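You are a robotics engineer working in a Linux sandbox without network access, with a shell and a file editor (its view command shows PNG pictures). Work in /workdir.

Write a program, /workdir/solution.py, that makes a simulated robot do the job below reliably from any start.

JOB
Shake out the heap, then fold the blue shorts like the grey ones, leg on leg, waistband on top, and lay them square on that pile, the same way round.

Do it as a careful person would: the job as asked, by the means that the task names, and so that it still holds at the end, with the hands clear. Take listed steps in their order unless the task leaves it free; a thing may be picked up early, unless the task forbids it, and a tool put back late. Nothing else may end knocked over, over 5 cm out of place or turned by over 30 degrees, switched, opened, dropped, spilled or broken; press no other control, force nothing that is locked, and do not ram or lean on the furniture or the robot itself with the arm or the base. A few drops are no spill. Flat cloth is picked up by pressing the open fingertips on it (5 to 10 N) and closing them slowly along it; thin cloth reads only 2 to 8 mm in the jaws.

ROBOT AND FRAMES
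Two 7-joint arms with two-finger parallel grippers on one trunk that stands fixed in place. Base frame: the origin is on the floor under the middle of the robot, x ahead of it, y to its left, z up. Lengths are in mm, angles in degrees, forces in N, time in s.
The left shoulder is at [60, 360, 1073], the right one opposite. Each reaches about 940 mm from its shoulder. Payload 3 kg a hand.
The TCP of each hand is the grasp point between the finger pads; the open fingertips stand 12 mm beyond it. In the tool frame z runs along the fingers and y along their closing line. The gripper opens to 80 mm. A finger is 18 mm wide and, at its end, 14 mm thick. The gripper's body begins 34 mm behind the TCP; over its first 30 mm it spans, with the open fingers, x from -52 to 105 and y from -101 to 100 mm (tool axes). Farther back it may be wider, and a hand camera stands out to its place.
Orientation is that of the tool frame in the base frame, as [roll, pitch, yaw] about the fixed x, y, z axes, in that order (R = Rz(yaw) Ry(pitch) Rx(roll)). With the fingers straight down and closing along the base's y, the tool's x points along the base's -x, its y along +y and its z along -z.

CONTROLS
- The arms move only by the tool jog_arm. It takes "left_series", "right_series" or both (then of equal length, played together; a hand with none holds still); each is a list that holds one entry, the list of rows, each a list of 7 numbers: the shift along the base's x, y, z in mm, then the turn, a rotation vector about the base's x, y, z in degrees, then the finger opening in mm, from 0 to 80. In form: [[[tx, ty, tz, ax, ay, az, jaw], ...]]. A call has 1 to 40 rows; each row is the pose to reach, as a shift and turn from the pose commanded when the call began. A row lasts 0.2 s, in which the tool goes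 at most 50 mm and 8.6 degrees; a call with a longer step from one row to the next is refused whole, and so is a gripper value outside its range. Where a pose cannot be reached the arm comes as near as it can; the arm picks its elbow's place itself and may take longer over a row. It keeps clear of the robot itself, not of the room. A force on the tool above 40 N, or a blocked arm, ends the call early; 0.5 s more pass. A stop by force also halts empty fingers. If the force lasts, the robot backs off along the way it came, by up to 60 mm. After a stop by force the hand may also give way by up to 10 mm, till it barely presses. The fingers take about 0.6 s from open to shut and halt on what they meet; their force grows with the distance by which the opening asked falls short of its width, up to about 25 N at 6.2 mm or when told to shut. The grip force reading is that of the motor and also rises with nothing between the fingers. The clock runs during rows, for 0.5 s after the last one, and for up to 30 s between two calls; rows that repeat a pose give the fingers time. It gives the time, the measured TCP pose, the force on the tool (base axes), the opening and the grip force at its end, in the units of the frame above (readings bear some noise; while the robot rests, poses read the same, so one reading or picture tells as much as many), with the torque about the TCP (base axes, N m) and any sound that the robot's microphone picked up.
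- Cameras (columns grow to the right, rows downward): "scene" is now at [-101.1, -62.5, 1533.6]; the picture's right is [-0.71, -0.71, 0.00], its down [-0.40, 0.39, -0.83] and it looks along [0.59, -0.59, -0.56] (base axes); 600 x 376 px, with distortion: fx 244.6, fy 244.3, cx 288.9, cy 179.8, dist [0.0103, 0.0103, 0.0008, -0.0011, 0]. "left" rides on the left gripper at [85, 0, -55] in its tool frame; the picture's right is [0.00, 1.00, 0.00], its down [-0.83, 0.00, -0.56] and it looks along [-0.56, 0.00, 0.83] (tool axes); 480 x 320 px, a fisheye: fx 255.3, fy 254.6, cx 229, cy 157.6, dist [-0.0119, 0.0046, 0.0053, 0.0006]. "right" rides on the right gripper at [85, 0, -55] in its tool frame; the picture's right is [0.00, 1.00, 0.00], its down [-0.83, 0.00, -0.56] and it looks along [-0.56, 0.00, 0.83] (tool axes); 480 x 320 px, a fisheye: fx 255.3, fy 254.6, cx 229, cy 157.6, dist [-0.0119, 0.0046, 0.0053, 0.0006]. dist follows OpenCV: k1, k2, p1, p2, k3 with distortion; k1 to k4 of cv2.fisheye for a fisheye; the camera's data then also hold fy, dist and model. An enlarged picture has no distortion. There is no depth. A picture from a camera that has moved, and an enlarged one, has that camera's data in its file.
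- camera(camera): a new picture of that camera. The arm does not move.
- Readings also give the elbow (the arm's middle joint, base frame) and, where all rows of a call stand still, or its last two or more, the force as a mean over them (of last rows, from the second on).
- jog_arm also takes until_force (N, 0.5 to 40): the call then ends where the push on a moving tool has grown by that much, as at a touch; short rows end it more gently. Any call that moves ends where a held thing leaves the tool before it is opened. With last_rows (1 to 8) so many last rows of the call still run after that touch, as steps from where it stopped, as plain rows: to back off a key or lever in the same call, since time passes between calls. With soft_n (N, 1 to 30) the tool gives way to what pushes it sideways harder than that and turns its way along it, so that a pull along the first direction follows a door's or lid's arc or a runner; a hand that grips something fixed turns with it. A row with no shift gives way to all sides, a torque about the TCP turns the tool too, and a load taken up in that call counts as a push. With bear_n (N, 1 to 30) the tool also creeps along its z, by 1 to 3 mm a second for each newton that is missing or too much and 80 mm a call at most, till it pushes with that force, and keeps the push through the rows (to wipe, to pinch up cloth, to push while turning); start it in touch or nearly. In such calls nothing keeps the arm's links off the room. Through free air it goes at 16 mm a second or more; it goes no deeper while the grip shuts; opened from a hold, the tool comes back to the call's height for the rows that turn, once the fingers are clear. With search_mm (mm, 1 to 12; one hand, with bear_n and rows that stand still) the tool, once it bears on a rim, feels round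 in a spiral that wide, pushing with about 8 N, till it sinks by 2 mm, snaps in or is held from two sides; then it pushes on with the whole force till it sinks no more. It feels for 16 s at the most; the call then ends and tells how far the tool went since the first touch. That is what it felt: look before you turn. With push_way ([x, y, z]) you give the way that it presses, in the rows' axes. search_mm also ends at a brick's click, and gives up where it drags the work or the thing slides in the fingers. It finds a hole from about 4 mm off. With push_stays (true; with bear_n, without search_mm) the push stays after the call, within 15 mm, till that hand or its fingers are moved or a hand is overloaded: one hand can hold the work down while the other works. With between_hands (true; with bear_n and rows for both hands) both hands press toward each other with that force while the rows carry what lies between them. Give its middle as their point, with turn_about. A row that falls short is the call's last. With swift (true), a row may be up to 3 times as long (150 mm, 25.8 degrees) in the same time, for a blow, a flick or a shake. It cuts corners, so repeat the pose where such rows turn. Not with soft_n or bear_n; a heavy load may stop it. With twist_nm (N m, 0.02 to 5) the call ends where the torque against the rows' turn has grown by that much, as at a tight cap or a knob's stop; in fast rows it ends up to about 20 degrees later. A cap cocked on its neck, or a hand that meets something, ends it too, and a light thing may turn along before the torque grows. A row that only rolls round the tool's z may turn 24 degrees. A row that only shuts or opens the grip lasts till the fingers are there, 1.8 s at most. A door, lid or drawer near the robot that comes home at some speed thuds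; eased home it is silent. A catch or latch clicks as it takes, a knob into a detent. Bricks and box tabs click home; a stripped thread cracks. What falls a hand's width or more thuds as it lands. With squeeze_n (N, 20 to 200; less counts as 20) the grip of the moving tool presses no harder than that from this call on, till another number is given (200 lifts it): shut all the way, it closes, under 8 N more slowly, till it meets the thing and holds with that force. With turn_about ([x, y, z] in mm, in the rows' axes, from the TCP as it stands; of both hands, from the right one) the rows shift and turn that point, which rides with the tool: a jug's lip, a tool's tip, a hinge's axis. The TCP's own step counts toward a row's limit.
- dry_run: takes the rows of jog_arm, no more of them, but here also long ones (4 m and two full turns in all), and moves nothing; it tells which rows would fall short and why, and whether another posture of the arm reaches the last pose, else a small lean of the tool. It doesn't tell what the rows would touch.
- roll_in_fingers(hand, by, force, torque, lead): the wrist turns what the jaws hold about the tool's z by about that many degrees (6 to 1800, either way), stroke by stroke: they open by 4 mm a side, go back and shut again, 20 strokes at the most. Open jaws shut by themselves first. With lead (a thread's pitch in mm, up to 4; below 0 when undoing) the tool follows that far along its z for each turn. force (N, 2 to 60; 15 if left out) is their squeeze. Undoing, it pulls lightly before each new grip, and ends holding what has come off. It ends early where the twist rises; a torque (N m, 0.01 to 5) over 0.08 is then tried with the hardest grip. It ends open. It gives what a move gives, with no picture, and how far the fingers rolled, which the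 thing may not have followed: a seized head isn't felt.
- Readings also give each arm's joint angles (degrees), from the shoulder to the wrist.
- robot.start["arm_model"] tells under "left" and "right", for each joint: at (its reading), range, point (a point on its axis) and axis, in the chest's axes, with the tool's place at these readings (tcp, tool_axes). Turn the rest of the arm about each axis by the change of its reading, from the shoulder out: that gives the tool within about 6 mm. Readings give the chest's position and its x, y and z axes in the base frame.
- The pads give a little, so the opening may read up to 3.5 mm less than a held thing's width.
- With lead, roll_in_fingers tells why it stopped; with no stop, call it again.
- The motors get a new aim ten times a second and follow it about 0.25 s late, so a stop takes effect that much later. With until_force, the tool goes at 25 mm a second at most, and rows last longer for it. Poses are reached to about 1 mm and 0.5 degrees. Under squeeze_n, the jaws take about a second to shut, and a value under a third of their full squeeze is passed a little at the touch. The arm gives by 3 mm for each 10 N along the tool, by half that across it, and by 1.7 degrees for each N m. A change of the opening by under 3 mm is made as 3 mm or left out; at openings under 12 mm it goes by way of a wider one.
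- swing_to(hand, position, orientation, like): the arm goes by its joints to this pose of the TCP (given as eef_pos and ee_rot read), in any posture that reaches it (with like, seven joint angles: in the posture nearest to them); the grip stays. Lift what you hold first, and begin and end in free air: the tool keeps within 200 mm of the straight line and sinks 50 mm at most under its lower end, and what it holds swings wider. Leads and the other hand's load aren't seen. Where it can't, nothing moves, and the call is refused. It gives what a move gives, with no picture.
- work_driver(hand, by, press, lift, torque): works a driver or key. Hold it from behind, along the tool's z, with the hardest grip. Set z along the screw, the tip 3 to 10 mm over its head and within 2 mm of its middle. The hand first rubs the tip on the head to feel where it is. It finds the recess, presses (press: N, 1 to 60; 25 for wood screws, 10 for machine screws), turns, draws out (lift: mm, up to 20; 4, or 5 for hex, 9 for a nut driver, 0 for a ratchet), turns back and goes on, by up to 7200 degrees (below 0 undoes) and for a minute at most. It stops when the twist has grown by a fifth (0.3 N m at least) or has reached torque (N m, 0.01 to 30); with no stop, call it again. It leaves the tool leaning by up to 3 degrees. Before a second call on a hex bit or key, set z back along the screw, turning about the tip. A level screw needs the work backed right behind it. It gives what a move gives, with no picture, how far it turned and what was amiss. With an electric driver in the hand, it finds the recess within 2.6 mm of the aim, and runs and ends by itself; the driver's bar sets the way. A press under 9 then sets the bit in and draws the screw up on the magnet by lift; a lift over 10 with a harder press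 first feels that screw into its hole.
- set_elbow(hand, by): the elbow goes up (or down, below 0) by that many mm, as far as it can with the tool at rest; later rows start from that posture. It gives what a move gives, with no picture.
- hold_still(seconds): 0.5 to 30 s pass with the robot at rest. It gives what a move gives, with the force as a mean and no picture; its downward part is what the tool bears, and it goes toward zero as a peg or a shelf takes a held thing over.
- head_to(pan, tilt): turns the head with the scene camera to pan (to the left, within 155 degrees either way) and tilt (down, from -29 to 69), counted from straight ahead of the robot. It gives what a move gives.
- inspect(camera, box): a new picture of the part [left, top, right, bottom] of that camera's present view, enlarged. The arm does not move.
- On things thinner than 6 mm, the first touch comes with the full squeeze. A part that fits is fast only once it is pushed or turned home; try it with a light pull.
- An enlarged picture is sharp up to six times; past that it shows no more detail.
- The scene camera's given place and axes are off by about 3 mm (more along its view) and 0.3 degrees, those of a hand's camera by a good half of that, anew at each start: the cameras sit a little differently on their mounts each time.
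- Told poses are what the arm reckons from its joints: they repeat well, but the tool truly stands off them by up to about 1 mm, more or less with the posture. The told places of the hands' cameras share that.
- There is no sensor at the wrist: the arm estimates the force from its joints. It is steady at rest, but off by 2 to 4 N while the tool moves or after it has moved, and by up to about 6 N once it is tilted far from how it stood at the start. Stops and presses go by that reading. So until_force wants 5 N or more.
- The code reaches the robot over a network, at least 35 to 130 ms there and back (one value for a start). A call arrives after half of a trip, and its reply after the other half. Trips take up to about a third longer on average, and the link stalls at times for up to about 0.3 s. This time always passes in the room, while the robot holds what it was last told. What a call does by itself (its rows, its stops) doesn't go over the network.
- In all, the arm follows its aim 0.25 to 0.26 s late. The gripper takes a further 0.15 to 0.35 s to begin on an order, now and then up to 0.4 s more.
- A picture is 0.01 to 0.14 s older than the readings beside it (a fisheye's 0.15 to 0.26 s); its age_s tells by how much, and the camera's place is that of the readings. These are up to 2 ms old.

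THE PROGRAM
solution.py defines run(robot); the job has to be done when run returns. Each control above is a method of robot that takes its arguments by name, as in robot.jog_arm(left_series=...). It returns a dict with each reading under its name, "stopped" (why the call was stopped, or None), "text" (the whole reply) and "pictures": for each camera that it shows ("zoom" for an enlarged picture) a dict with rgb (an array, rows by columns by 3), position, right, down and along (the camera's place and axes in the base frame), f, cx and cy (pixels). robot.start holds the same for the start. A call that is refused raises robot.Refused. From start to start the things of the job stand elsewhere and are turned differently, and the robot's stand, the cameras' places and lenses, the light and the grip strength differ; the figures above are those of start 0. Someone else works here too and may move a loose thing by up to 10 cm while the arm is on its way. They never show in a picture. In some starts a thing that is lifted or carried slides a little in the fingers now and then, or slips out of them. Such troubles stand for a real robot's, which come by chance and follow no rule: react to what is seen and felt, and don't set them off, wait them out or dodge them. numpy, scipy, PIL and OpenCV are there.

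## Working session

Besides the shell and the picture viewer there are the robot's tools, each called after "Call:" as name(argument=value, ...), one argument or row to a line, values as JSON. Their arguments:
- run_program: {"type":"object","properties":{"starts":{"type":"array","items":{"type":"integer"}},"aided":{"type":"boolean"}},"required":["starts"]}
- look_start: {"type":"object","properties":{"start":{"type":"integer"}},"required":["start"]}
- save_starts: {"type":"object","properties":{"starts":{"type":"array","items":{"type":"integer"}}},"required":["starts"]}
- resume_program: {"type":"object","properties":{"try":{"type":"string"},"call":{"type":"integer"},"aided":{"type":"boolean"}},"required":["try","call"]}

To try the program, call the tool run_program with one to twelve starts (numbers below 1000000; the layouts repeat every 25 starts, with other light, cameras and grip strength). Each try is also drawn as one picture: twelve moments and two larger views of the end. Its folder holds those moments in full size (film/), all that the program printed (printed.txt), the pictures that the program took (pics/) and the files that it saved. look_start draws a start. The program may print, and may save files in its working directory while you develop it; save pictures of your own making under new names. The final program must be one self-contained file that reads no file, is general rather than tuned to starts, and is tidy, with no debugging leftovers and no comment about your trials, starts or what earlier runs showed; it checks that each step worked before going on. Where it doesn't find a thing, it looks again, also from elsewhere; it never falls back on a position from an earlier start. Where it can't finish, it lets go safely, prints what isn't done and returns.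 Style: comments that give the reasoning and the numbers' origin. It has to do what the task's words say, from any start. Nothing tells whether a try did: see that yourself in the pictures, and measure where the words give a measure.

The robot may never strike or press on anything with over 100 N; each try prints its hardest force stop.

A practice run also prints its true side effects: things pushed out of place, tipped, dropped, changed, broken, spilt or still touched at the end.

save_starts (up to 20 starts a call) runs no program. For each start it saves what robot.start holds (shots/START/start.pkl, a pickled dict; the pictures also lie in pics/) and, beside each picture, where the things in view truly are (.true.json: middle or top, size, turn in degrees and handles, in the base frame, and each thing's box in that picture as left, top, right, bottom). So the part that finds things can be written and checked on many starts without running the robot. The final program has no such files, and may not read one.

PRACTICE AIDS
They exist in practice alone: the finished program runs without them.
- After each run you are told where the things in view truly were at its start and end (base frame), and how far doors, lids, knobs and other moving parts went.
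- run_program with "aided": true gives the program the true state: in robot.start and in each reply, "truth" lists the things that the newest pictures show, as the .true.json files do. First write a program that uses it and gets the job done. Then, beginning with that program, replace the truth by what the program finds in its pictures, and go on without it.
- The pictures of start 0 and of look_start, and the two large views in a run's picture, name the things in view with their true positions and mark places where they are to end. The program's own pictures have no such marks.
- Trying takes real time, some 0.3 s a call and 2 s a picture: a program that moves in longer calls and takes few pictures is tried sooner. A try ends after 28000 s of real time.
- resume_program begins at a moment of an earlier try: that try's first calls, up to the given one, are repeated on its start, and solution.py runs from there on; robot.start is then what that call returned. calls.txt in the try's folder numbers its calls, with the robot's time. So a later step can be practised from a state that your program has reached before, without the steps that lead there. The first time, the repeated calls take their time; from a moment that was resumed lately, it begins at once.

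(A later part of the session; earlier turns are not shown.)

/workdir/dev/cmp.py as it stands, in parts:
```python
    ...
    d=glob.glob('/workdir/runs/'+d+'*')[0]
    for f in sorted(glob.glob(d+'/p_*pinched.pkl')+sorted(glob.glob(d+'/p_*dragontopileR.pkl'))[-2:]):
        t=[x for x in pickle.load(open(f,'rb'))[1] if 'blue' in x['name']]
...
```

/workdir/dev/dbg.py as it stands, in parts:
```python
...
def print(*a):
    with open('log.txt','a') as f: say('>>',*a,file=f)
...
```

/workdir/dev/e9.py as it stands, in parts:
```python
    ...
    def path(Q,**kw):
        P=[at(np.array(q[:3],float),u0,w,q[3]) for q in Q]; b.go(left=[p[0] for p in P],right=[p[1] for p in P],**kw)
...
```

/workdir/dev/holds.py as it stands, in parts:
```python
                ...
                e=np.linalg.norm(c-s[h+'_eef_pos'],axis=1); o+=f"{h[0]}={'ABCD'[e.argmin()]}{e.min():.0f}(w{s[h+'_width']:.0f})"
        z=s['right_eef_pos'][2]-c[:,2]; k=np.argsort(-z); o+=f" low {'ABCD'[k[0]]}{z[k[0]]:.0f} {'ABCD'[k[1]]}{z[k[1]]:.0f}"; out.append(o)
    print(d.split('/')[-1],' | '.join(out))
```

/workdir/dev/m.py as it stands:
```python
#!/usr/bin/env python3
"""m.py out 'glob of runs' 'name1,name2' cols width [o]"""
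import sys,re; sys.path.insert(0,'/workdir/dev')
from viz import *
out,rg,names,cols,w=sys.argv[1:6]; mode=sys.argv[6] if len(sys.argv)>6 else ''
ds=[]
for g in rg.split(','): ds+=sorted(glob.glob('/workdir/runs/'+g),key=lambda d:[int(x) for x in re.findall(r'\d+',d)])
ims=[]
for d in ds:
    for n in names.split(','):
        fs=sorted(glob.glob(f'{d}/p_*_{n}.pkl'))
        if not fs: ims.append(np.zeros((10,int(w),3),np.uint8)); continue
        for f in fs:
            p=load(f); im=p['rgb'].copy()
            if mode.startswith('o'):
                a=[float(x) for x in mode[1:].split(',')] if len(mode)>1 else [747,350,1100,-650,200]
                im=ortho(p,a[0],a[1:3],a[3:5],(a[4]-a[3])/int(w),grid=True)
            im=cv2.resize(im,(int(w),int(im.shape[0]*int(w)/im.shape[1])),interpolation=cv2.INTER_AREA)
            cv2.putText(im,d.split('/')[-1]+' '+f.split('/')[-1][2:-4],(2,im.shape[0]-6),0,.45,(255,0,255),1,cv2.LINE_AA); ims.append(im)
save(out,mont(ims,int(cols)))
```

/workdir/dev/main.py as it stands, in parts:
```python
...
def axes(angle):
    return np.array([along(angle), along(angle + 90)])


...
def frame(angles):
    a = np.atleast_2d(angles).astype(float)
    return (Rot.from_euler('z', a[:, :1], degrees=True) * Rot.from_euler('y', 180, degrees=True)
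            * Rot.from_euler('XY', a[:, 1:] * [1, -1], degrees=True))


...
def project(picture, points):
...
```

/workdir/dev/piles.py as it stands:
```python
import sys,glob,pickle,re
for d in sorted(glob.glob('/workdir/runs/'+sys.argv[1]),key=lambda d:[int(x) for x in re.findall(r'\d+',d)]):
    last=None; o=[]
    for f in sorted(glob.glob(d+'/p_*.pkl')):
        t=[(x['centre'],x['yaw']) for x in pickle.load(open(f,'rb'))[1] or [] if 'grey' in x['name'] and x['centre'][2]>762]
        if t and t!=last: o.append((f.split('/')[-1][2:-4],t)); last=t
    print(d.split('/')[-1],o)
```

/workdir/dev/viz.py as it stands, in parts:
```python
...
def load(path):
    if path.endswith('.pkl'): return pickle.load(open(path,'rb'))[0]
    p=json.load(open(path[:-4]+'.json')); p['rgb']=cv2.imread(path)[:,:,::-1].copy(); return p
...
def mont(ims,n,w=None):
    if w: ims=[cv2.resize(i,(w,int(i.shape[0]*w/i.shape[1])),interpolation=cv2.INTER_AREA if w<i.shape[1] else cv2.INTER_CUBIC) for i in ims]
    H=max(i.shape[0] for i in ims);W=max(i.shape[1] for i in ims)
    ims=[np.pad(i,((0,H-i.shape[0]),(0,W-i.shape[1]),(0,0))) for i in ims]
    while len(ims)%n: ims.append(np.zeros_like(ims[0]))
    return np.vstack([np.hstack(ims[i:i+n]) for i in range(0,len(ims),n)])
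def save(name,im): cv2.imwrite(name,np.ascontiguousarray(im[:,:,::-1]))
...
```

View /workdir/v1.png

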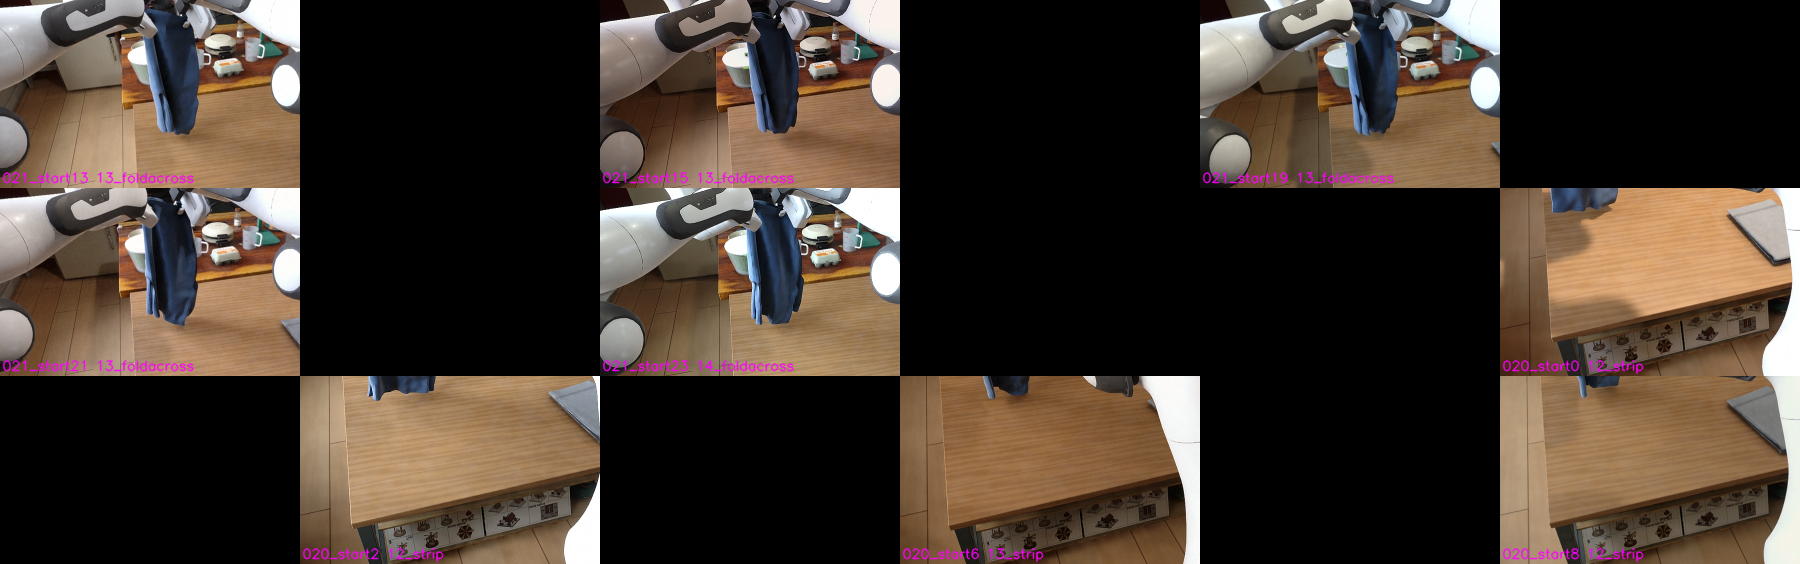

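```bash
cd /workdir; python3 - <<'E'
import sys; sys.path.insert(0,'dev')
from viz import *
import main
acc=[];ims=[]
W=800
for d in sorted(glob.glob('runs/02[15]_start*')):
    fs=sorted(glob.glob(d+'/p_*dragontopileR.pkl'))
    for f in fs:
        p,t,s=pickle.load(open(f,'rb')); g=[x for x in t if 'grey' in x['name'] and x['centre'][2]>762]; b=[x for x in t if 'blue' in x['name']]
        if not g or s['right_eef_pos'][1]>-400 or (b and b[0]['centre'][1]<-400): continue
        g=g[0]
        U,V=np.meshgrid(np.linspace(200,-200,W),np.linspace(200,-200,W),indexing='ij')
        xy=np.stack([U,V],-1)@main.axes(g['yaw']+90)+g['centre'][:2]
        uv=project(p,np.dstack([xy,np.full_like(U,772)])).astype(np.float32); o=cv2.remap(p['rgb'],uv[...,0],uv[...,1],cv2.INTER_CUBIC).astype(float)
        acc.append(o/o[300:500,300:500].mean((0,1))*150)
print(len(acc))
for o in (np.mean(acc,0),acc[0]):
    o=np.clip(o,0,255).astype(np.uint8).copy()
    px=lambda P:((200-np.array(P,float)[:,::-1])*W/400).astype(np.int32)
    cv2.polylines(o,[px([(-139,158.5),(139,158.5),(139,-158.5),(-139,-158.5)])],True,(255,0,0),1)
    for v in range(-180,181,20):
        cv2.putText(o,str(v),tuple(px([(185,v+6)])[0]),0,.35,(255,255,0),1); cv2.line(o,tuple(px([(180,v)])[0]),tuple(px([(170,v)])[0]),(255,255,0))
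        cv2.putText(o,str(v),tuple(px([(v,198)])[0]),0,.35,(255,255,0),1); cv2.line(o,tuple(px([(v,180)])[0]),tuple(px([(v,170)])[0]),(255,255,0))
    ims.append(o)
save('v1.png',mont(ims,2))
E
```

```text
18
```

View /workdir/v1.png

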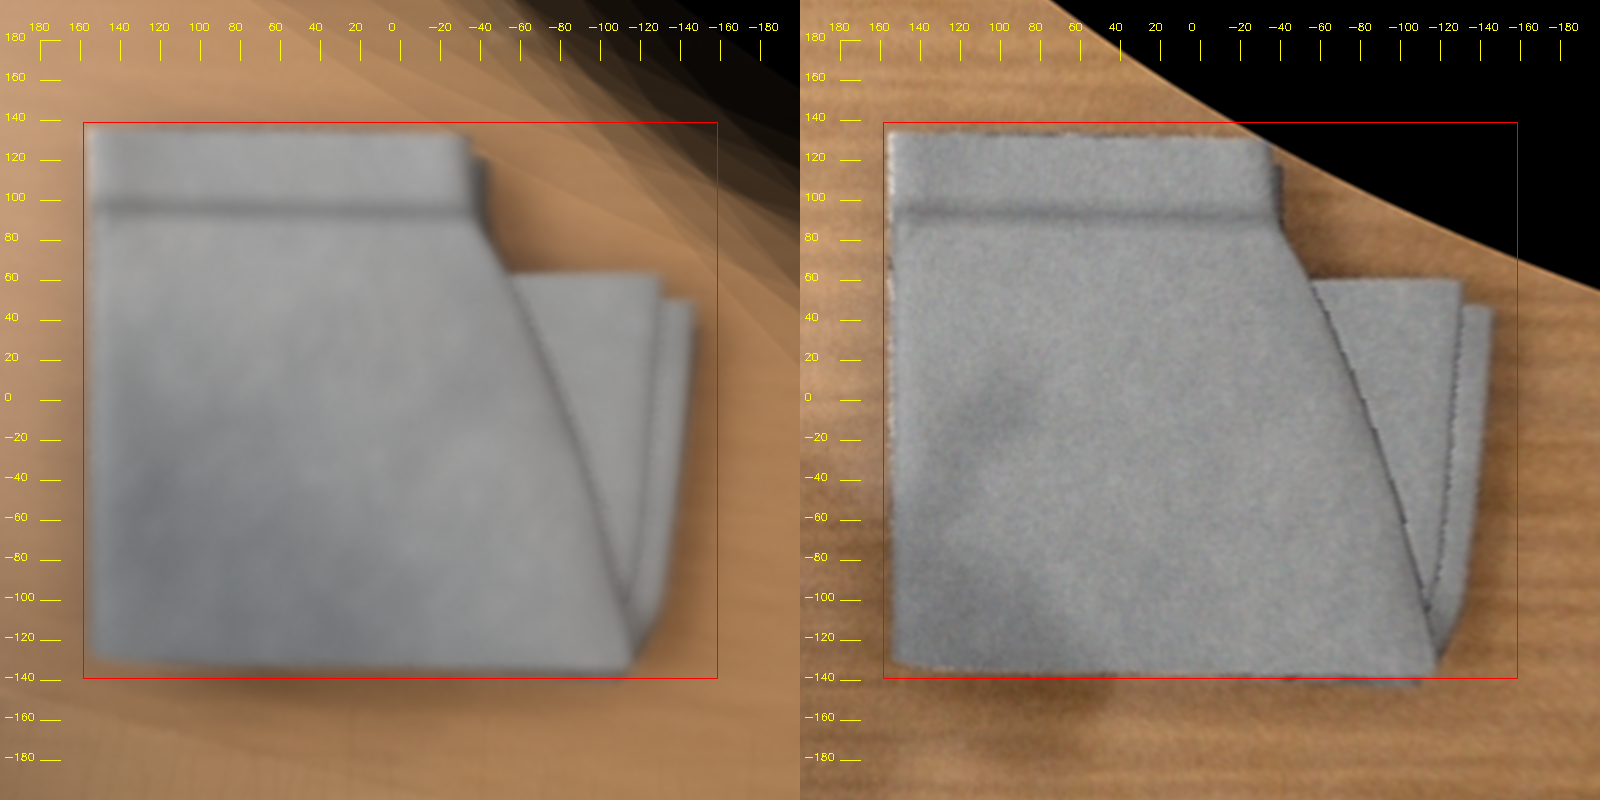

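```bash
cd /workdir; echo == 1; grep -E "take_folded_band|fold_across|>> (folded|waist)" runs/025_start1/log.txt | cut -c1-170; echo == 11;  tail -32 runs/025_start11/log.txt | grep -v PIC | head -22 | cut -c1-170; echo == 8; grep -E "uncover|take_folded_band|>> (folded|waist)" runs/025_start8/log.txt | cut -c1-170; python3 dev/m.py v1.png '025_start[03],025_start10' taketip,holdbyhems,takefarcorners 8 240
```

```text
== 1
>> waistband held: 336 mm between the hands
>> waistband lies 366 mm wide at [677.  52.] [ 671. -314.]
>> folded waistband: 160 mm wide at [ 671. -142.] [ 669. -302.]
113 253.0 take_folded_band take r:[647, -278, 780] F[-2, 0, -1] w76.0 
114 254.9 take_folded_band pinch r:[648, -277, 762] F[-1, 0, 0] w76.0 7 (right hand): the force on the tool changed by as much as 
115 258.9 take_folded_band pinch r:[648, -277, 764] F[-4, 2, 11] w7.9 
116 262.5 take_folded_band take l:[648, -160, 782] F[0, -1, -1] w69.8 
117 264.4 take_folded_band pinch l:[649, -160, 763] F[0, -1, 0] w69.8 7 (left hand): the force on the tool changed by as much as w
118 268.2 take_folded_band pinch l:[651, -161, 763] F[-1, -3, 11] w11.9 
119 269.8 fold_across go l:[619, -160, 870] F[0, 0, -3] w10.4 r:[618, -277, 878] F[-1, 1, -3] w7.2 
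120 273.0 fold_across go l:[520, -53, 1270] F[0, -2, -4] w10.4 r:[520, -167, 1271] F[-1, 0, -4] w7.2 
121 274.2 fold_across tighten l:[520, -49, 1269] F[1, -4, -2] w10.4 r:[520, -170, 1270] F[0, 3, -4] w7.2 3 (left hand): the force on the tool changed by as much as w
122 275.0 fold_across tighten l:[520, -51, 1270] F[0, -1, -2] w10.4 r:[521, -169, 1270] F[-1, 0, -4] w7.2 
>> folded waistband held: 116 mm between the hands
123 277.0 fold_across go l:[633, -202, 1284] F[1, -4, -4] w10.8 r:[658, -306, 1254] F[-2, 3, -1] w7.2 
124 278.0 fold_across shake l:[651, -192, 1318] F[1, -4, -5] w10.8 r:[675, -296, 1288] F[0, 3, -1] w7.2 
125 280.7 fold_across shake l:[633, -202, 1285] F[2, -4, -5] w10.8 r:[658, -304, 1254] F[-2, 3, 0] w7.2 
126 283.6 fold_across go l:[847, -68, 1268] F[2, -5, -4] w4.0 r:[872, -177, 1232] F[-2, 2, 1] w6.8 
127 288.9 fold_across go l:[406, -146, 996] F[3, -4, 0] w4.0 r:[463, -247, 994] F[-3, 3, -3] w6.8 
128 293.5 fold_across go l:[696, 19, 775] F[2, -3, 0] w4.0 r:[753, -80, 774] F[-3, 3, -1] w6.8 
129 295.4 fold_across release l:[696, 20, 773] F[0, -3, 0] w49.7 r:[755, -82, 774] F[0, 1, -2] w49.7 
130 296.9 fold_across release l:[714, 30, 863] F[0, -1, -2] w49.7 r:[773, -72, 865] F[-2, 0, -2] w49.7 
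131 299.8 fold_across park l:[480, 280, 1000] F[0, -3, -1] w79.6 
>> folded shorts at [676.  -50.2  38.5]
== 11
58 126.5 shake_out shake l:[480, -20, 1268] F[0, -1, -1] w2.8 r:[478, -359, 1265] F[0, 4, -3] w10.4 
>> waistband held: 344 mm between the hands
59 133.6 fold_leg_on_leg both l:[355, -20, 791] F[0, -2, 0] w2.8 r:[356, -360, 790] F[0, 4, 0] w10.3 Jr[64, 13, -56, 164, 31, 25, -112] 
60 136.7 fold_leg_on_leg both l:[320, 46, 1055] F[1, -1, 0] w2.8 r:[319, -295, 1055] F[-1, 2, -3] w10.4 
61 140.8 fold_leg_on_leg both l:[645, 45, 773] F[-1, -1, 2] w2.8 r:[645, -295, 773] F[-3, 2, -1] w10.4 
62 142.1 fold_leg_on_leg release l:[645, 45, 773] F[-1, -1, 1] w49.9 r:[645, -295, 773] F[-2, 1, -1] w50.5 
63 143.7 fold_leg_on_leg release l:[666, 45, 863] F[0, -1, 0] w49.9 r:[665, -295, 864] F[-2, 1, -1] w50.5 Jr[50, 38, -46, 112, 38, 46, -108] 
64 146.5 fold_leg_on_leg park l:[480, 280, 1000] F[0, -2, 0] w79.9 r:[481, -600, 1000] F[0, 4, 0] w80.0 Jr[82, 14, -113, 136, 17, 51, -132] 
>> waistband lies 376 mm wide at [669.  64.] [ 679. -312.]
66 151.1 fold_leg_on_leg take r:[590, 84, 781] F[1, 3, 0] w50.0 Jr[83, 69, -57, 87, 64, 61, 8] 
67 153.2 fold_leg_on_leg pinch r:[590, 83, 758] F[1, 1, 2] w50.0 Jr[81, 71, -55, 86, 64, 59, 8] 8 (right hand): the force on the tool changed by as much as 
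68 155.2 fold_leg_on_leg pinch r:[590, 84, 760] F[0, 1, 2] w0.0 Jr[81, 70, -55, 86, 64, 59, 8] 
69 156.7 fold_leg_on_leg release r:[590, 84, 760] F[0, 2, 1] w80.0 Jr[82, 70, -55, 86, 64, 59, 8] 
70 158.2 fold_leg_on_leg release r:[590, 83, 859] F[0, 2, 0] w80.0 Jr[86, 62, -62, 90, 58, 65, 9] 
71 162.4 fold_leg_on_leg park l:[480, 280, 1000] F[0, -1, 0] w79.9 r:[481, -600, 1000] F[0, 2, -1] w80.0 Jr[85, 13, -116, 136, 15, 51, -131] 
>> waistband lies 378 mm wide at [667.  66.] [ 679. -312.]
73 167.0 fold_leg_on_leg take r:[588, 73, 781] F[-1, 1, 0] w50.0 Jr[82, 67, -55, 89, 62, 59, 7] 
74 169.2 fold_leg_on_leg pinch r:[589, 73, 758] F[-1, 2, 5] w50.0 Jr[81, 68, -53, 88, 62, 57, 7] 8 (right hand): the force on the tool changed by as much as 
75 175.3 fold_leg_on_leg pinch r:[589, 73, 760] F[-2, 2, 3] w1.8 Jr[81, 68, -53, 88, 62, 57, 7] 
76 179.8 fold_leg_on_leg go r:[600, -301, 781] F[0, 2, 2] w0.0 Jr[54, 48, -54, 120, 77, 59, -52] 
>> trouble: the right hand has lost the cloth
77 180.6 put_down shift l:[480, 280, 1000] F[0, -1, 0] w79.9 Jr[54, 48, -54, 120, 77, 59, -52] 
== 8
>> waistband held: 329 mm between the hands
>> waistband lies 353 mm wide at [669.  56.] [ 713. -294.]
73   PIC 13 uncoverband ([[592, -400, 759], [578, 22, 765], [683, -285, 780], [690, -295, 753]], 'neck', [673.0, -126.0, 763.0], 'open', 0.41, 'top', 788.0)
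74 171.6 uncover_band take l:[622, -54, 781] F[0, -1, 1] w60.1 Jr[36, -13, -64, 136, -16, 51, -108] 
75 173.6 uncover_band pinch l:[622, -53, 760] F[0, 0, 1] w60.1 Jr[36, -13, -64, 136, -16, 51, -108] 7 (left hand): the force on the tool changed by as much as w
76 176.8 uncover_band pinch l:[623, -54, 760] F[-2, 1, 8] w2.5 Jr[36, -13, -64, 136, -16, 51, -108] 
77 178.8 uncover_band go l:[525, -95, 786] F[1, 0, -1] w2.5 Jr[36, -13, -64, 136, -16, 51, -108] 
78 180.2 uncover_band release l:[525, -95, 786] F[1, 0, -1] w50.0 Jr[36, -13, -64, 136, -16, 51, -108] 
79 181.8 uncover_band release l:[505, -95, 875] F[0, 0, 0] w50.0 Jr[36, -13, -64, 136, -16, 51, -108] 
80 184.8 uncover_band park l:[480, 280, 1000] F[1, -3, 0] w80.0 Jr[36, -13, -64, 136, -16, 51, -108] 
>> folded waistband: 174 mm wide at [ 685. -120.] [ 721. -290.]
82 188.9 take_folded_band take r:[694, -272, 781] F[-1, 0, 0] w76.0 
83 190.8 take_folded_band pinch r:[694, -271, 764] F[2, -1, 2] w76.0 6 (right hand): the force on the tool changed by as much as 
84 194.5 take_folded_band pinch r:[696, -273, 764] F[1, -1, 11] w3.8 
85 197.5 take_folded_band release l:[480, 280, 1000] F[1, -2, 0] w60.1 r:[697, -273, 766] F[1, 0, 0] w60.1 
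86 199.1 take_folded_band release l:[480, 280, 1101] F[2, -2, -1] w60.1 r:[694, -271, 859] F[0, -1, -1] w60.1 
87 202.1 take_folded_band park l:[480, 280, 999] F[0, 0, 1] w80.0 r:[480, -600, 1000] F[1, 0, 0] w80.0 Jr[35, -13, -64, 136, -15, 50, -109] 
>> folded waistband: 168 mm wide at [ 707. -124.] [ 733. -290.]
89 205.8 take_folded_band take r:[700, -272, 780] F[0, -1, 0] w76.0 
90 207.6 take_folded_band pinch r:[700, -271, 763] F[1, 0, 2] w76.0 6 (right hand): the force on the tool changed by as much as 
91 211.6 take_folded_band pinch r:[701, -272, 763] F[1, 0, 10] w5.9 
92 215.2 take_folded_band take l:[680, -147, 781] F[0, -2, 0] w69.9 
93 217.1 take_folded_band pinch l:[681, -146, 764] F[1, 0, 2] w69.9 7 (left hand): the force on the tool changed by as much as w
94 220.7 take_folded_band pinch l:[680, -149, 768] F[-2, -2, 12] w10.1 
>> folded waistband held: 128 mm between the hands
>> folded shorts at [609.3 -45.6  33.8]
```

View /workdir/v1.png

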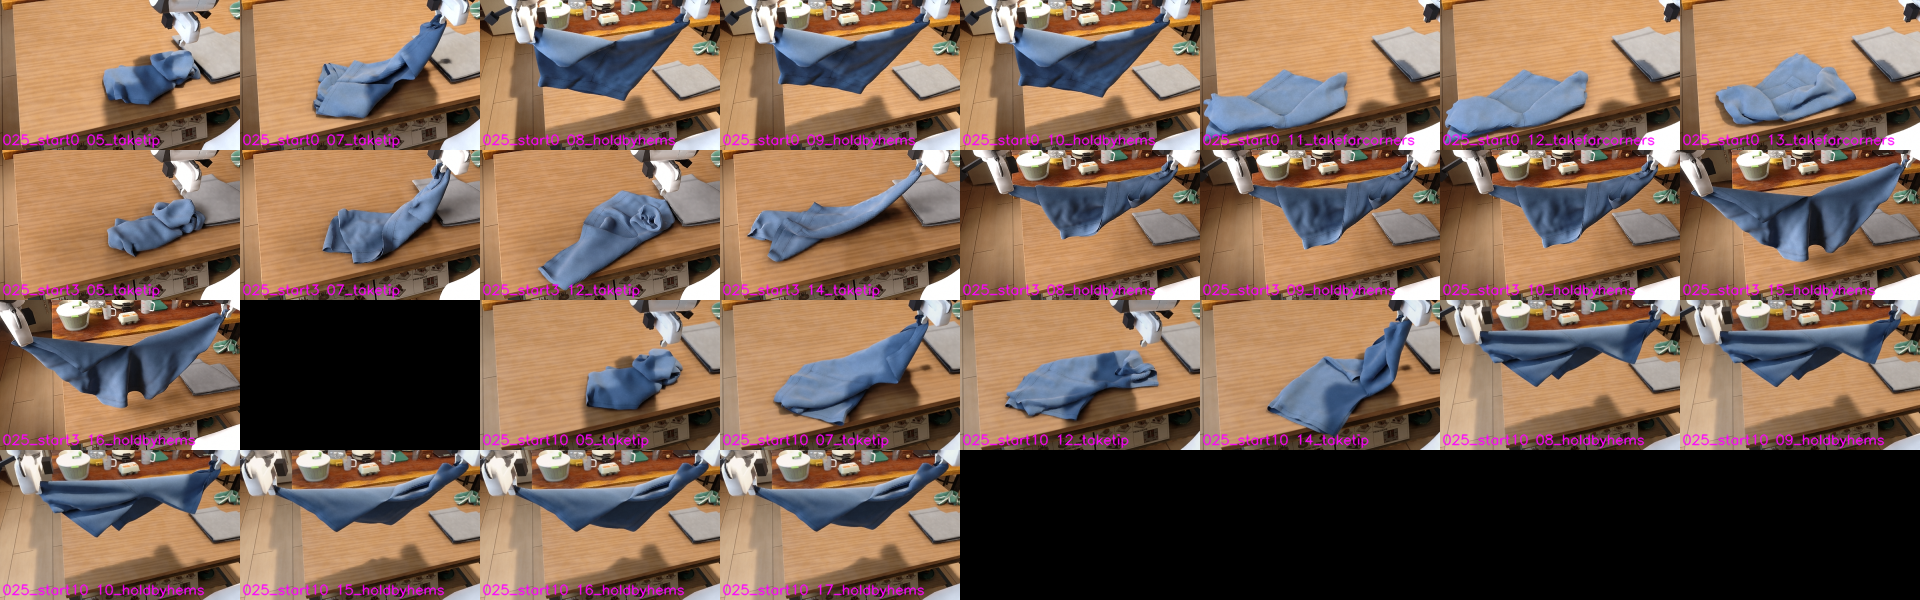

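```bash
cd /workdir; grep -n "SEAM\|DROP" dev/v1*.py dev/v2*.py | cut -c1-220; ls runs | cut -d_ -f1 | uniq -c | tr '\n' ' '; for r in 016 017 018 019; do grep -h ">> variant" runs/${r}*/log.txt | head -12 | cut -c1-140; done
```

```text
dev/v17.py:3:    return dict(SEAM_DROP=[25,60][k%2],TILT=[0,12][k//2%2],BAND_BITE=[(20,70),(26,80)][(k//4+k)%2],DRAG_HEIGHT=[65,95,65][k//4],DRAG_BITE=[(13,46),(13,46),(28,80)][k//4])
dev/v18.py:3:    return dict(SEAM_DROP=[60,78][k%2],TILT=[0,12][k//2%2],BAND_BITE=[(20,70),(15,56),(26,80)][k%3],DRAG_HEIGHT=[65,95,65][k//4],DRAG_BITE=[(13,46),(13,46),(28,80)][k//4])
dev/v19.py:3:    return dict(SEAM_DROP=[62,76][k%2],TILT=[0,8,15][k%3],BAND_BITE=[(18,64),(15,56)][k//2%2],DRAG_HEIGHT=[65,110][k//6],DRAG_BITE=[(13,46,-4),(20,60,-9)][(k//3+k)%2])
      1 002       1 004       1 005       4 006      12 007      12 008      12 009       1 010       1 011      12 012      12 013       1 014       1 015      12 016      12 017      12 018      12 019      12 020      12 021       1 022       1 023       1 024      12 025 >> variant 12 {'SEAM_DROP': 25, 'TILT': 0, 'BAND_BITE': (20, 70), 'DRAG_HEIGHT': 65, 'DRAG_BITE': (13, 46)}
>> variant 13 {'SEAM_DROP': 60, 'TILT': 0, 'BAND_BITE': (26, 80), 'DRAG_HEIGHT': 65, 'DRAG_BITE': (13, 46)}
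>> variant 14 {'SEAM_DROP': 25, 'TILT': 12, 'BAND_BITE': (20, 70), 'DRAG_HEIGHT': 65, 'DRAG_BITE': (13, 46)}
>> variant 15 {'SEAM_DROP': 60, 'TILT': 12, 'BAND_BITE': (26, 80), 'DRAG_HEIGHT': 65, 'DRAG_BITE': (13, 46)}
>> variant 16 {'SEAM_DROP': 25, 'TILT': 0, 'BAND_BITE': (26, 80), 'DRAG_HEIGHT': 95, 'DRAG_BITE': (13, 46)}
>> variant 17 {'SEAM_DROP': 60, 'TILT': 0, 'BAND_BITE': (20, 70), 'DRAG_HEIGHT': 95, 'DRAG_BITE': (13, 46)}
>> variant 18 {'SEAM_DROP': 25, 'TILT': 12, 'BAND_BITE': (26, 80), 'DRAG_HEIGHT': 95, 'DRAG_BITE': (13, 46)}
>> variant 19 {'SEAM_DROP': 60, 'TILT': 12, 'BAND_BITE': (20, 70), 'DRAG_HEIGHT': 95, 'DRAG_BITE': (13, 46)}
>> variant 20 {'SEAM_DROP': 25, 'TILT': 0, 'BAND_BITE': (20, 70), 'DRAG_HEIGHT': 65, 'DRAG_BITE': (28, 80)}
>> variant 21 {'SEAM_DROP': 60, 'TILT': 0, 'BAND_BITE': (26, 80), 'DRAG_HEIGHT': 65, 'DRAG_BITE': (28, 80)}
>> variant 22 {'SEAM_DROP': 25, 'TILT': 12, 'BAND_BITE': (20, 70), 'DRAG_HEIGHT': 65, 'DRAG_BITE': (28, 80)}
>> variant 23 {'SEAM_DROP': 60, 'TILT': 12, 'BAND_BITE': (26, 80), 'DRAG_HEIGHT': 65, 'DRAG_BITE': (28, 80)}
>> variant 0 {'SEAM_DROP': 60, 'TILT': 0, 'BAND_BITE': (20, 70), 'DRAG_HEIGHT': 65, 'DRAG_BITE': (13, 46)}
>> variant 1 {'SEAM_DROP': 78, 'TILT': 0, 'BAND_BITE': (15, 56), 'DRAG_HEIGHT': 65, 'DRAG_BITE': (13, 46)}
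>> variant 10 {'SEAM_DROP': 60, 'TILT': 12, 'BAND_BITE': (15, 56), 'DRAG_HEIGHT': 65, 'DRAG_BITE': (28, 80)}
>> variant 11 {'SEAM_DROP': 78, 'TILT': 12, 'BAND_BITE': (26, 80), 'DRAG_HEIGHT': 65, 'DRAG_BITE': (28, 80)}
>> variant 2 {'SEAM_DROP': 60, 'TILT': 12, 'BAND_BITE': (26, 80), 'DRAG_HEIGHT': 65, 'DRAG_BITE': (13, 46)}
>> variant 3 {'SEAM_DROP': 78, 'TILT': 12, 'BAND_BITE': (20, 70), 'DRAG_HEIGHT': 65, 'DRAG_BITE': (13, 46)}
>> variant 4 {'SEAM_DROP': 60, 'TILT': 0, 'BAND_BITE': (15, 56), 'DRAG_HEIGHT': 95, 'DRAG_BITE': (13, 46)}
>> variant 5 {'SEAM_DROP': 78, 'TILT': 0, 'BAND_BITE': (26, 80), 'DRAG_HEIGHT': 95, 'DRAG_BITE': (13, 46)}
>> variant 6 {'SEAM_DROP': 60, 'TILT': 12, 'BAND_BITE': (20, 70), 'DRAG_HEIGHT': 95, 'DRAG_BITE': (13, 46)}
>> variant 7 {'SEAM_DROP': 78, 'TILT': 12, 'BAND_BITE': (15, 56), 'DRAG_HEIGHT': 95, 'DRAG_BITE': (13, 46)}
>> variant 8 {'SEAM_DROP': 60, 'TILT': 0, 'BAND_BITE': (26, 80), 'DRAG_HEIGHT': 65, 'DRAG_BITE': (28, 80)}
>> variant 9 {'SEAM_DROP': 78, 'TILT': 0, 'BAND_BITE': (20, 70), 'DRAG_HEIGHT': 65, 'DRAG_BITE': (28, 80)}
>> variant 12 {'SEAM_DROP': 62, 'TILT': 0, 'BAND_BITE': (18, 64), 'DRAG_HEIGHT': 65, 'DRAG_BITE': (13, 46, -4)}
>> variant 13 {'SEAM_DROP': 76, 'TILT': 8, 'BAND_BITE': (18, 64), 'DRAG_HEIGHT': 65, 'DRAG_BITE': (20, 60, -9)}
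>> variant 14 {'SEAM_DROP': 62, 'TILT': 15, 'BAND_BITE': (15, 56), 'DRAG_HEIGHT': 65, 'DRAG_BITE': (13, 46, -4)}
>> variant 15 {'SEAM_DROP': 76, 'TILT': 0, 'BAND_BITE': (15, 56), 'DRAG_HEIGHT': 65, 'DRAG_BITE': (13, 46, -4)}
>> variant 16 {'SEAM_DROP': 62, 'TILT': 8, 'BAND_BITE': (18, 64), 'DRAG_HEIGHT': 65, 'DRAG_BITE': (20, 60, -9)}
>> variant 17 {'SEAM_DROP': 76, 'TILT': 15, 'BAND_BITE': (18, 64), 'DRAG_HEIGHT': 65, 'DRAG_BITE': (13, 46, -4)}
>> variant 18 {'SEAM_DROP': 62, 'TILT': 0, 'BAND_BITE': (15, 56), 'DRAG_HEIGHT': 110, 'DRAG_BITE': (13, 46, -4)}
>> variant 19 {'SEAM_DROP': 76, 'TILT': 8, 'BAND_BITE': (15, 56), 'DRAG_HEIGHT': 110, 'DRAG_BITE': (20, 60, -9)}
>> variant 20 {'SEAM_DROP': 62, 'TILT': 15, 'BAND_BITE': (18, 64), 'DRAG_HEIGHT': 110, 'DRAG_BITE': (13, 46, -4)}
>> variant 21 {'SEAM_DROP': 76, 'TILT': 0, 'BAND_BITE': (18, 64), 'DRAG_HEIGHT': 110, 'DRAG_BITE': (13, 46, -4)}
>> variant 22 {'SEAM_DROP': 62, 'TILT': 8, 'BAND_BITE': (15, 56), 'DRAG_HEIGHT': 110, 'DRAG_BITE': (20, 60, -9)}
>> variant 23 {'SEAM_DROP': 76, 'TILT': 15, 'BAND_BITE': (15, 56), 'DRAG_HEIGHT': 110, 'DRAG_BITE': (13, 46, -4)}
```

```bash
cd /workdir; python3 dev/piles.py '025_start[2679]'; for s in 2 6 7 9; do grep -h "PIC.*dragontopileR" runs/025_start$s/log.txt | sed 's/.*open/open/' | tr '\n' ' '; echo; done; python3 - <<'E'
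import sys; sys.path.insert(0,'dev')
from viz import *
ims=[]
for k in 2,6,7,9:
    fs=sorted(glob.glob(f'runs/025_start{k}/p_*dragontopileR.pkl'))
    for f in fs[-2:]:
        p=load(f); ims.append(cv2.resize(p['rgb'][15:245,115:345],(450,450),interpolation=cv2.INTER_CUBIC))
save('v1.png',mont(ims,4))
E
```

```text
025_start2 [('01_run', [([629.0, -800.0, 769.0], -81.0)]), ('17_dragontopileR', [([628.0, -801.0, 769.0], -81.0)])]
025_start6 [('02_takeheap', [([608.0, -795.0, 769.0], -75.0)]), ('18_dragontopileR', [([608.0, -796.0, 769.0], -75.0)])]
025_start7 [('01_run', [([691.0, -703.0, 769.0], -76.0)]), ('18_dragontopileR', [([684.0, -713.0, 769.0], -78.0)])]
025_start9 [('02_takeheap', [([610.0, -813.0, 769.0], -76.0)])]
open', 0.3, 'top', 781.0) open', 0.3, 'top', 781.0) open', 0.29, 'top', 818.0) open', 0.3, 'top', 805.0) 
open', 0.3, 'top', 789.0) open', 0.3, 'top', 789.0) open', 0.3, 'top', 814.0) open', 0.31, 'top', 813.0) 
open', 0.28, 'top', 787.0) open', 0.28, 'top', 787.0) open', 0.28, 'top', 787.0) open', 0.29, 'top', 820.0) open', 0.29, 'top', 812.0) 
open', 0.27, 'top', 799.0) open', 0.27, 'top', 799.0) open', 0.27, 'top', 799.0) open', 0.27, 'top', 831.0) open', 0.28, 'top', 823.0) 
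```

View /workdir/v1.png

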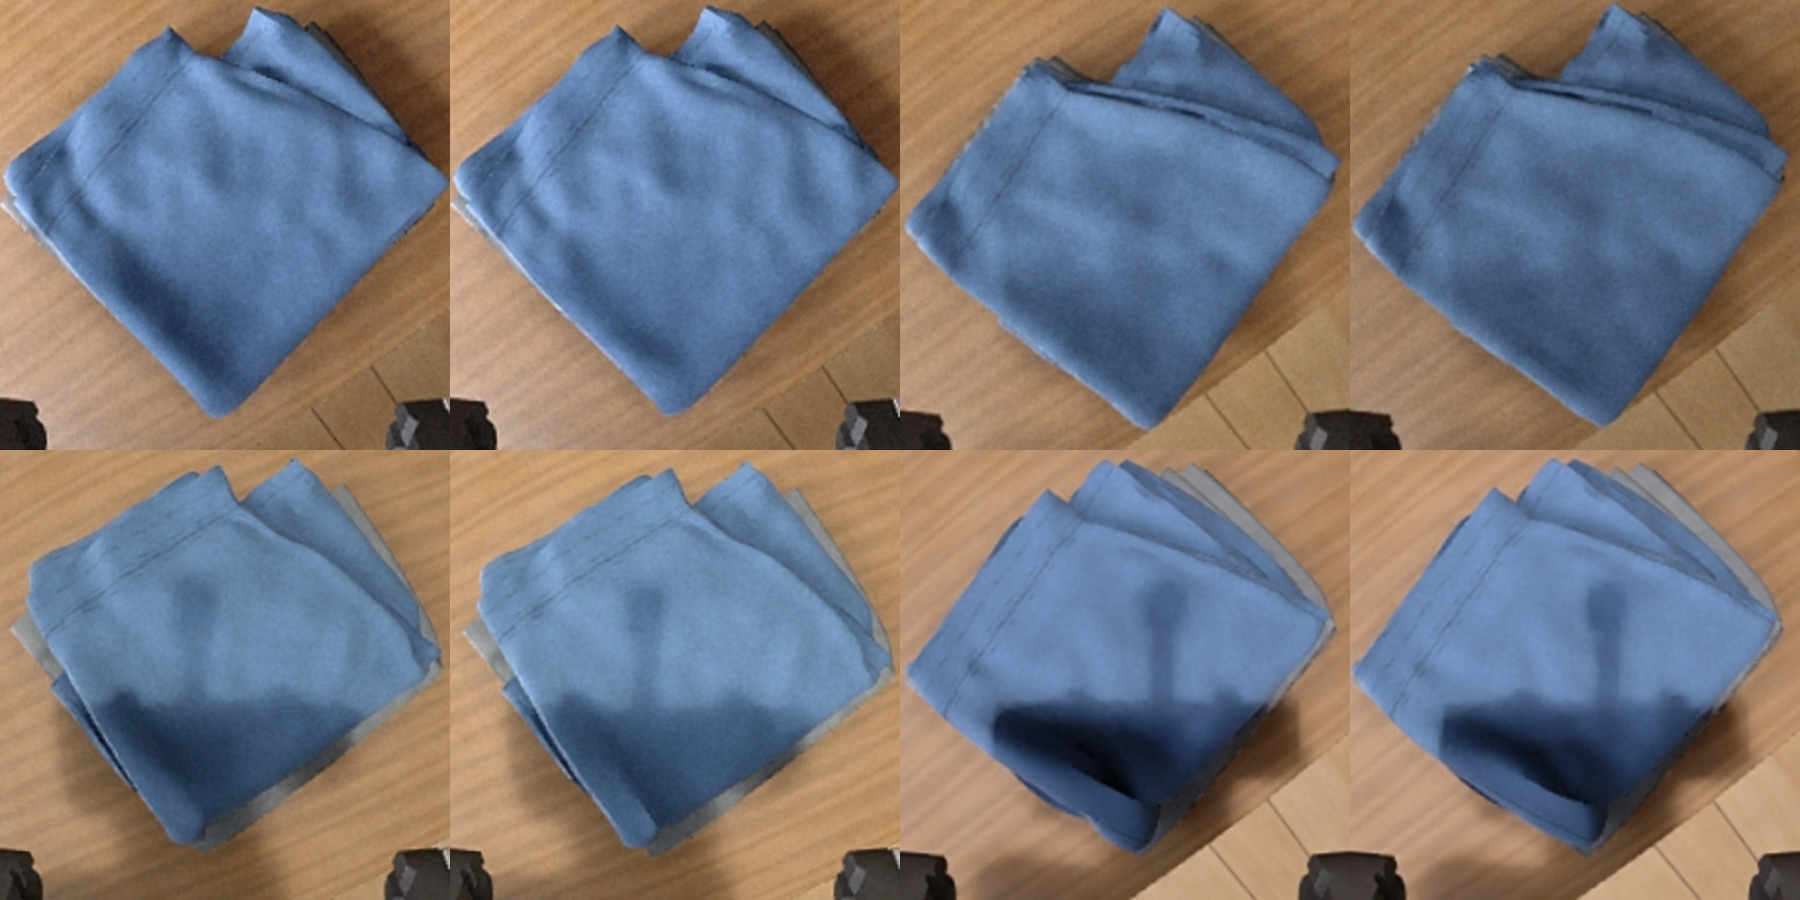

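```bash
cd /workdir; python3 - <<'E'
import sys; sys.path.insert(0,'dev')
from main import *
for a in ([90,12,0],[90,-4,0],[-90,4,0],[0,4,0],[0,-20,0]):
    R=frame(a); print(a,'fingers',R.apply([0,0,1]).round(2),'tips',R.apply([[0,25,12],[0,-25,12]]).round(1).tolist())
E
grep -h "fold_leg_on_leg pinch" runs/02[015]*/log.txt | grep -v "force on the tool changed" | cut -c1-140; grep -h "take_folded_band pinch" runs/02[015]*/log.txt | grep -v "force on the tool changed" | awk '{print substr($5,1,1),$NF}' | tr '\n' ' '
```

```text
[90, 12, 0] fingers [[ 0.21  0.   -0.98]] tips [[-22.0, 0.0, -16.9], [26.9, -0.0, -6.5]]
[90, -4, 0] fingers [[-0.07  0.   -1.  ]] tips [[-25.8, 0.0, -10.2], [24.1, -0.0, -13.7]]
[-90, 4, 0] fingers [[-0.07 -0.   -1.  ]] tips [[24.1, 0.0, -13.7], [-25.8, -0.0, -10.2]]
[0, 4, 0] fingers [[ 0.   -0.07 -1.  ]] tips [[0.0, 24.1, -13.7], [0.0, -25.8, -10.2]]
[0, -20, 0] fingers [[ 0.    0.34 -0.94]] tips [[0.0, 27.6, -2.7], [0.0, -19.4, -19.8]]
57 145.4 fold_leg_on_leg pinch r:[592, 93, 762] F[1, 1, 5] w5.0 
57 143.4 fold_leg_on_leg pinch r:[596, 82, 761] F[0, 0, 6] w3.1 
57 144.2 fold_leg_on_leg pinch r:[597, 92, 760] F[-1, 1, 6] w2.4 
57 144.5 fold_leg_on_leg pinch r:[583, 100, 762] F[0, 1, 6] w2.3 
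75 186.5 fold_leg_on_leg pinch r:[580, 110, 762] F[-1, 0, 6] w0.0 
82 207.9 fold_leg_on_leg pinch r:[594, 94, 762] F[-2, 0, 6] w3.7 
57 148.1 fold_leg_on_leg pinch r:[585, 120, 758] F[0, 0, 5] w0.0 
64 165.2 fold_leg_on_leg pinch r:[586, 102, 763] F[0, 1, 8] w4.1 
57 143.9 fold_leg_on_leg pinch r:[591, 99, 762] F[0, -2, 6] w2.1 
57 145.6 fold_leg_on_leg pinch r:[588, 91, 762] F[-1, 1, 6] w3.2 
61 144.1 fold_leg_on_leg pinch r:[588, 75, 760] F[-1, 0, 5] w4.0 
61 146.2 fold_leg_on_leg pinch r:[588, 82, 761] F[0, -3, 6] w3.2 
61 150.0 fold_leg_on_leg pinch r:[590, 77, 760] F[-2, -1, 6] w4.1 
61 145.1 fold_leg_on_leg pinch r:[589, 78, 759] F[0, 1, 5] w3.1 
67 154.8 fold_leg_on_leg pinch r:[590, 80, 760] F[3, 0, 6] w5.1 
106 238.4 fold_leg_on_leg pinch r:[600, 91, 762] F[-1, -2, 6] w4.0 
68 155.2 fold_leg_on_leg pinch r:[590, 84, 760] F[0, 1, 2] w0.0 Jr[81, 70, -55, 86, 64, 59, 8] 
75 175.3 fold_leg_on_leg pinch r:[589, 73, 760] F[-2, 2, 3] w1.8 Jr[81, 68, -53, 88, 62, 57, 7] 
68 156.1 fold_leg_on_leg pinch r:[590, 71, 760] F[2, 0, 5] w3.4 
68 158.9 fold_leg_on_leg pinch r:[593, 77, 759] F[-1, 0, 6] w3.7 
68 155.9 fold_leg_on_leg pinch r:[587, 103, 760] F[-2, 0, 6] w0.0 Jr[81, 72, -55, 82, 64, 60, 10] 
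75 172.9 fold_leg_on_leg pinch r:[586, 93, 762] F[-2, 0, 6] w0.0 Jr[81, 69, -53, 86, 62, 58, 9] 
82 190.6 fold_leg_on_leg pinch r:[589, 81, 762] F[-3, 0, 6] w3.7 Jr[80, 67, -51, 87, 59, 56, 8] 
68 154.2 fold_leg_on_leg pinch r:[585, 76, 763] F[0, 0, 6] w2.8 
68 161.2 fold_leg_on_leg pinch r:[595, 65, 760] F[-2, 0, 6] w3.3 
68 156.8 fold_leg_on_leg pinch r:[589, 75, 760] F[2, -2, 5] w2.3 
86 199.2 fold_leg_on_leg pinch r:[583, 80, 760] F[-1, -1, 6] w3.8 
r w7.3 l w9.9 r w7.3 l w10.8 r w11.0 r w5.5 l w7.5 r w7.3 r w8.2 l w8.6 r w4.8 l w7.1 r w7.0 r w7.6 l w8.0 r w5.8 l w7.8 r w8.5 l w9.0 r w7.8 l w8.4 r w9.8 l w8.6 r w7.9 l w11.9 r w7.8 l w5.7 r w7.8 l w8.2 r w8.4 l w7.7 r w6.2 l w7.4 r w8.1 l w5.9 r w3.8 r w5.9 l w10.1 r w7.7 l w5.8 
```

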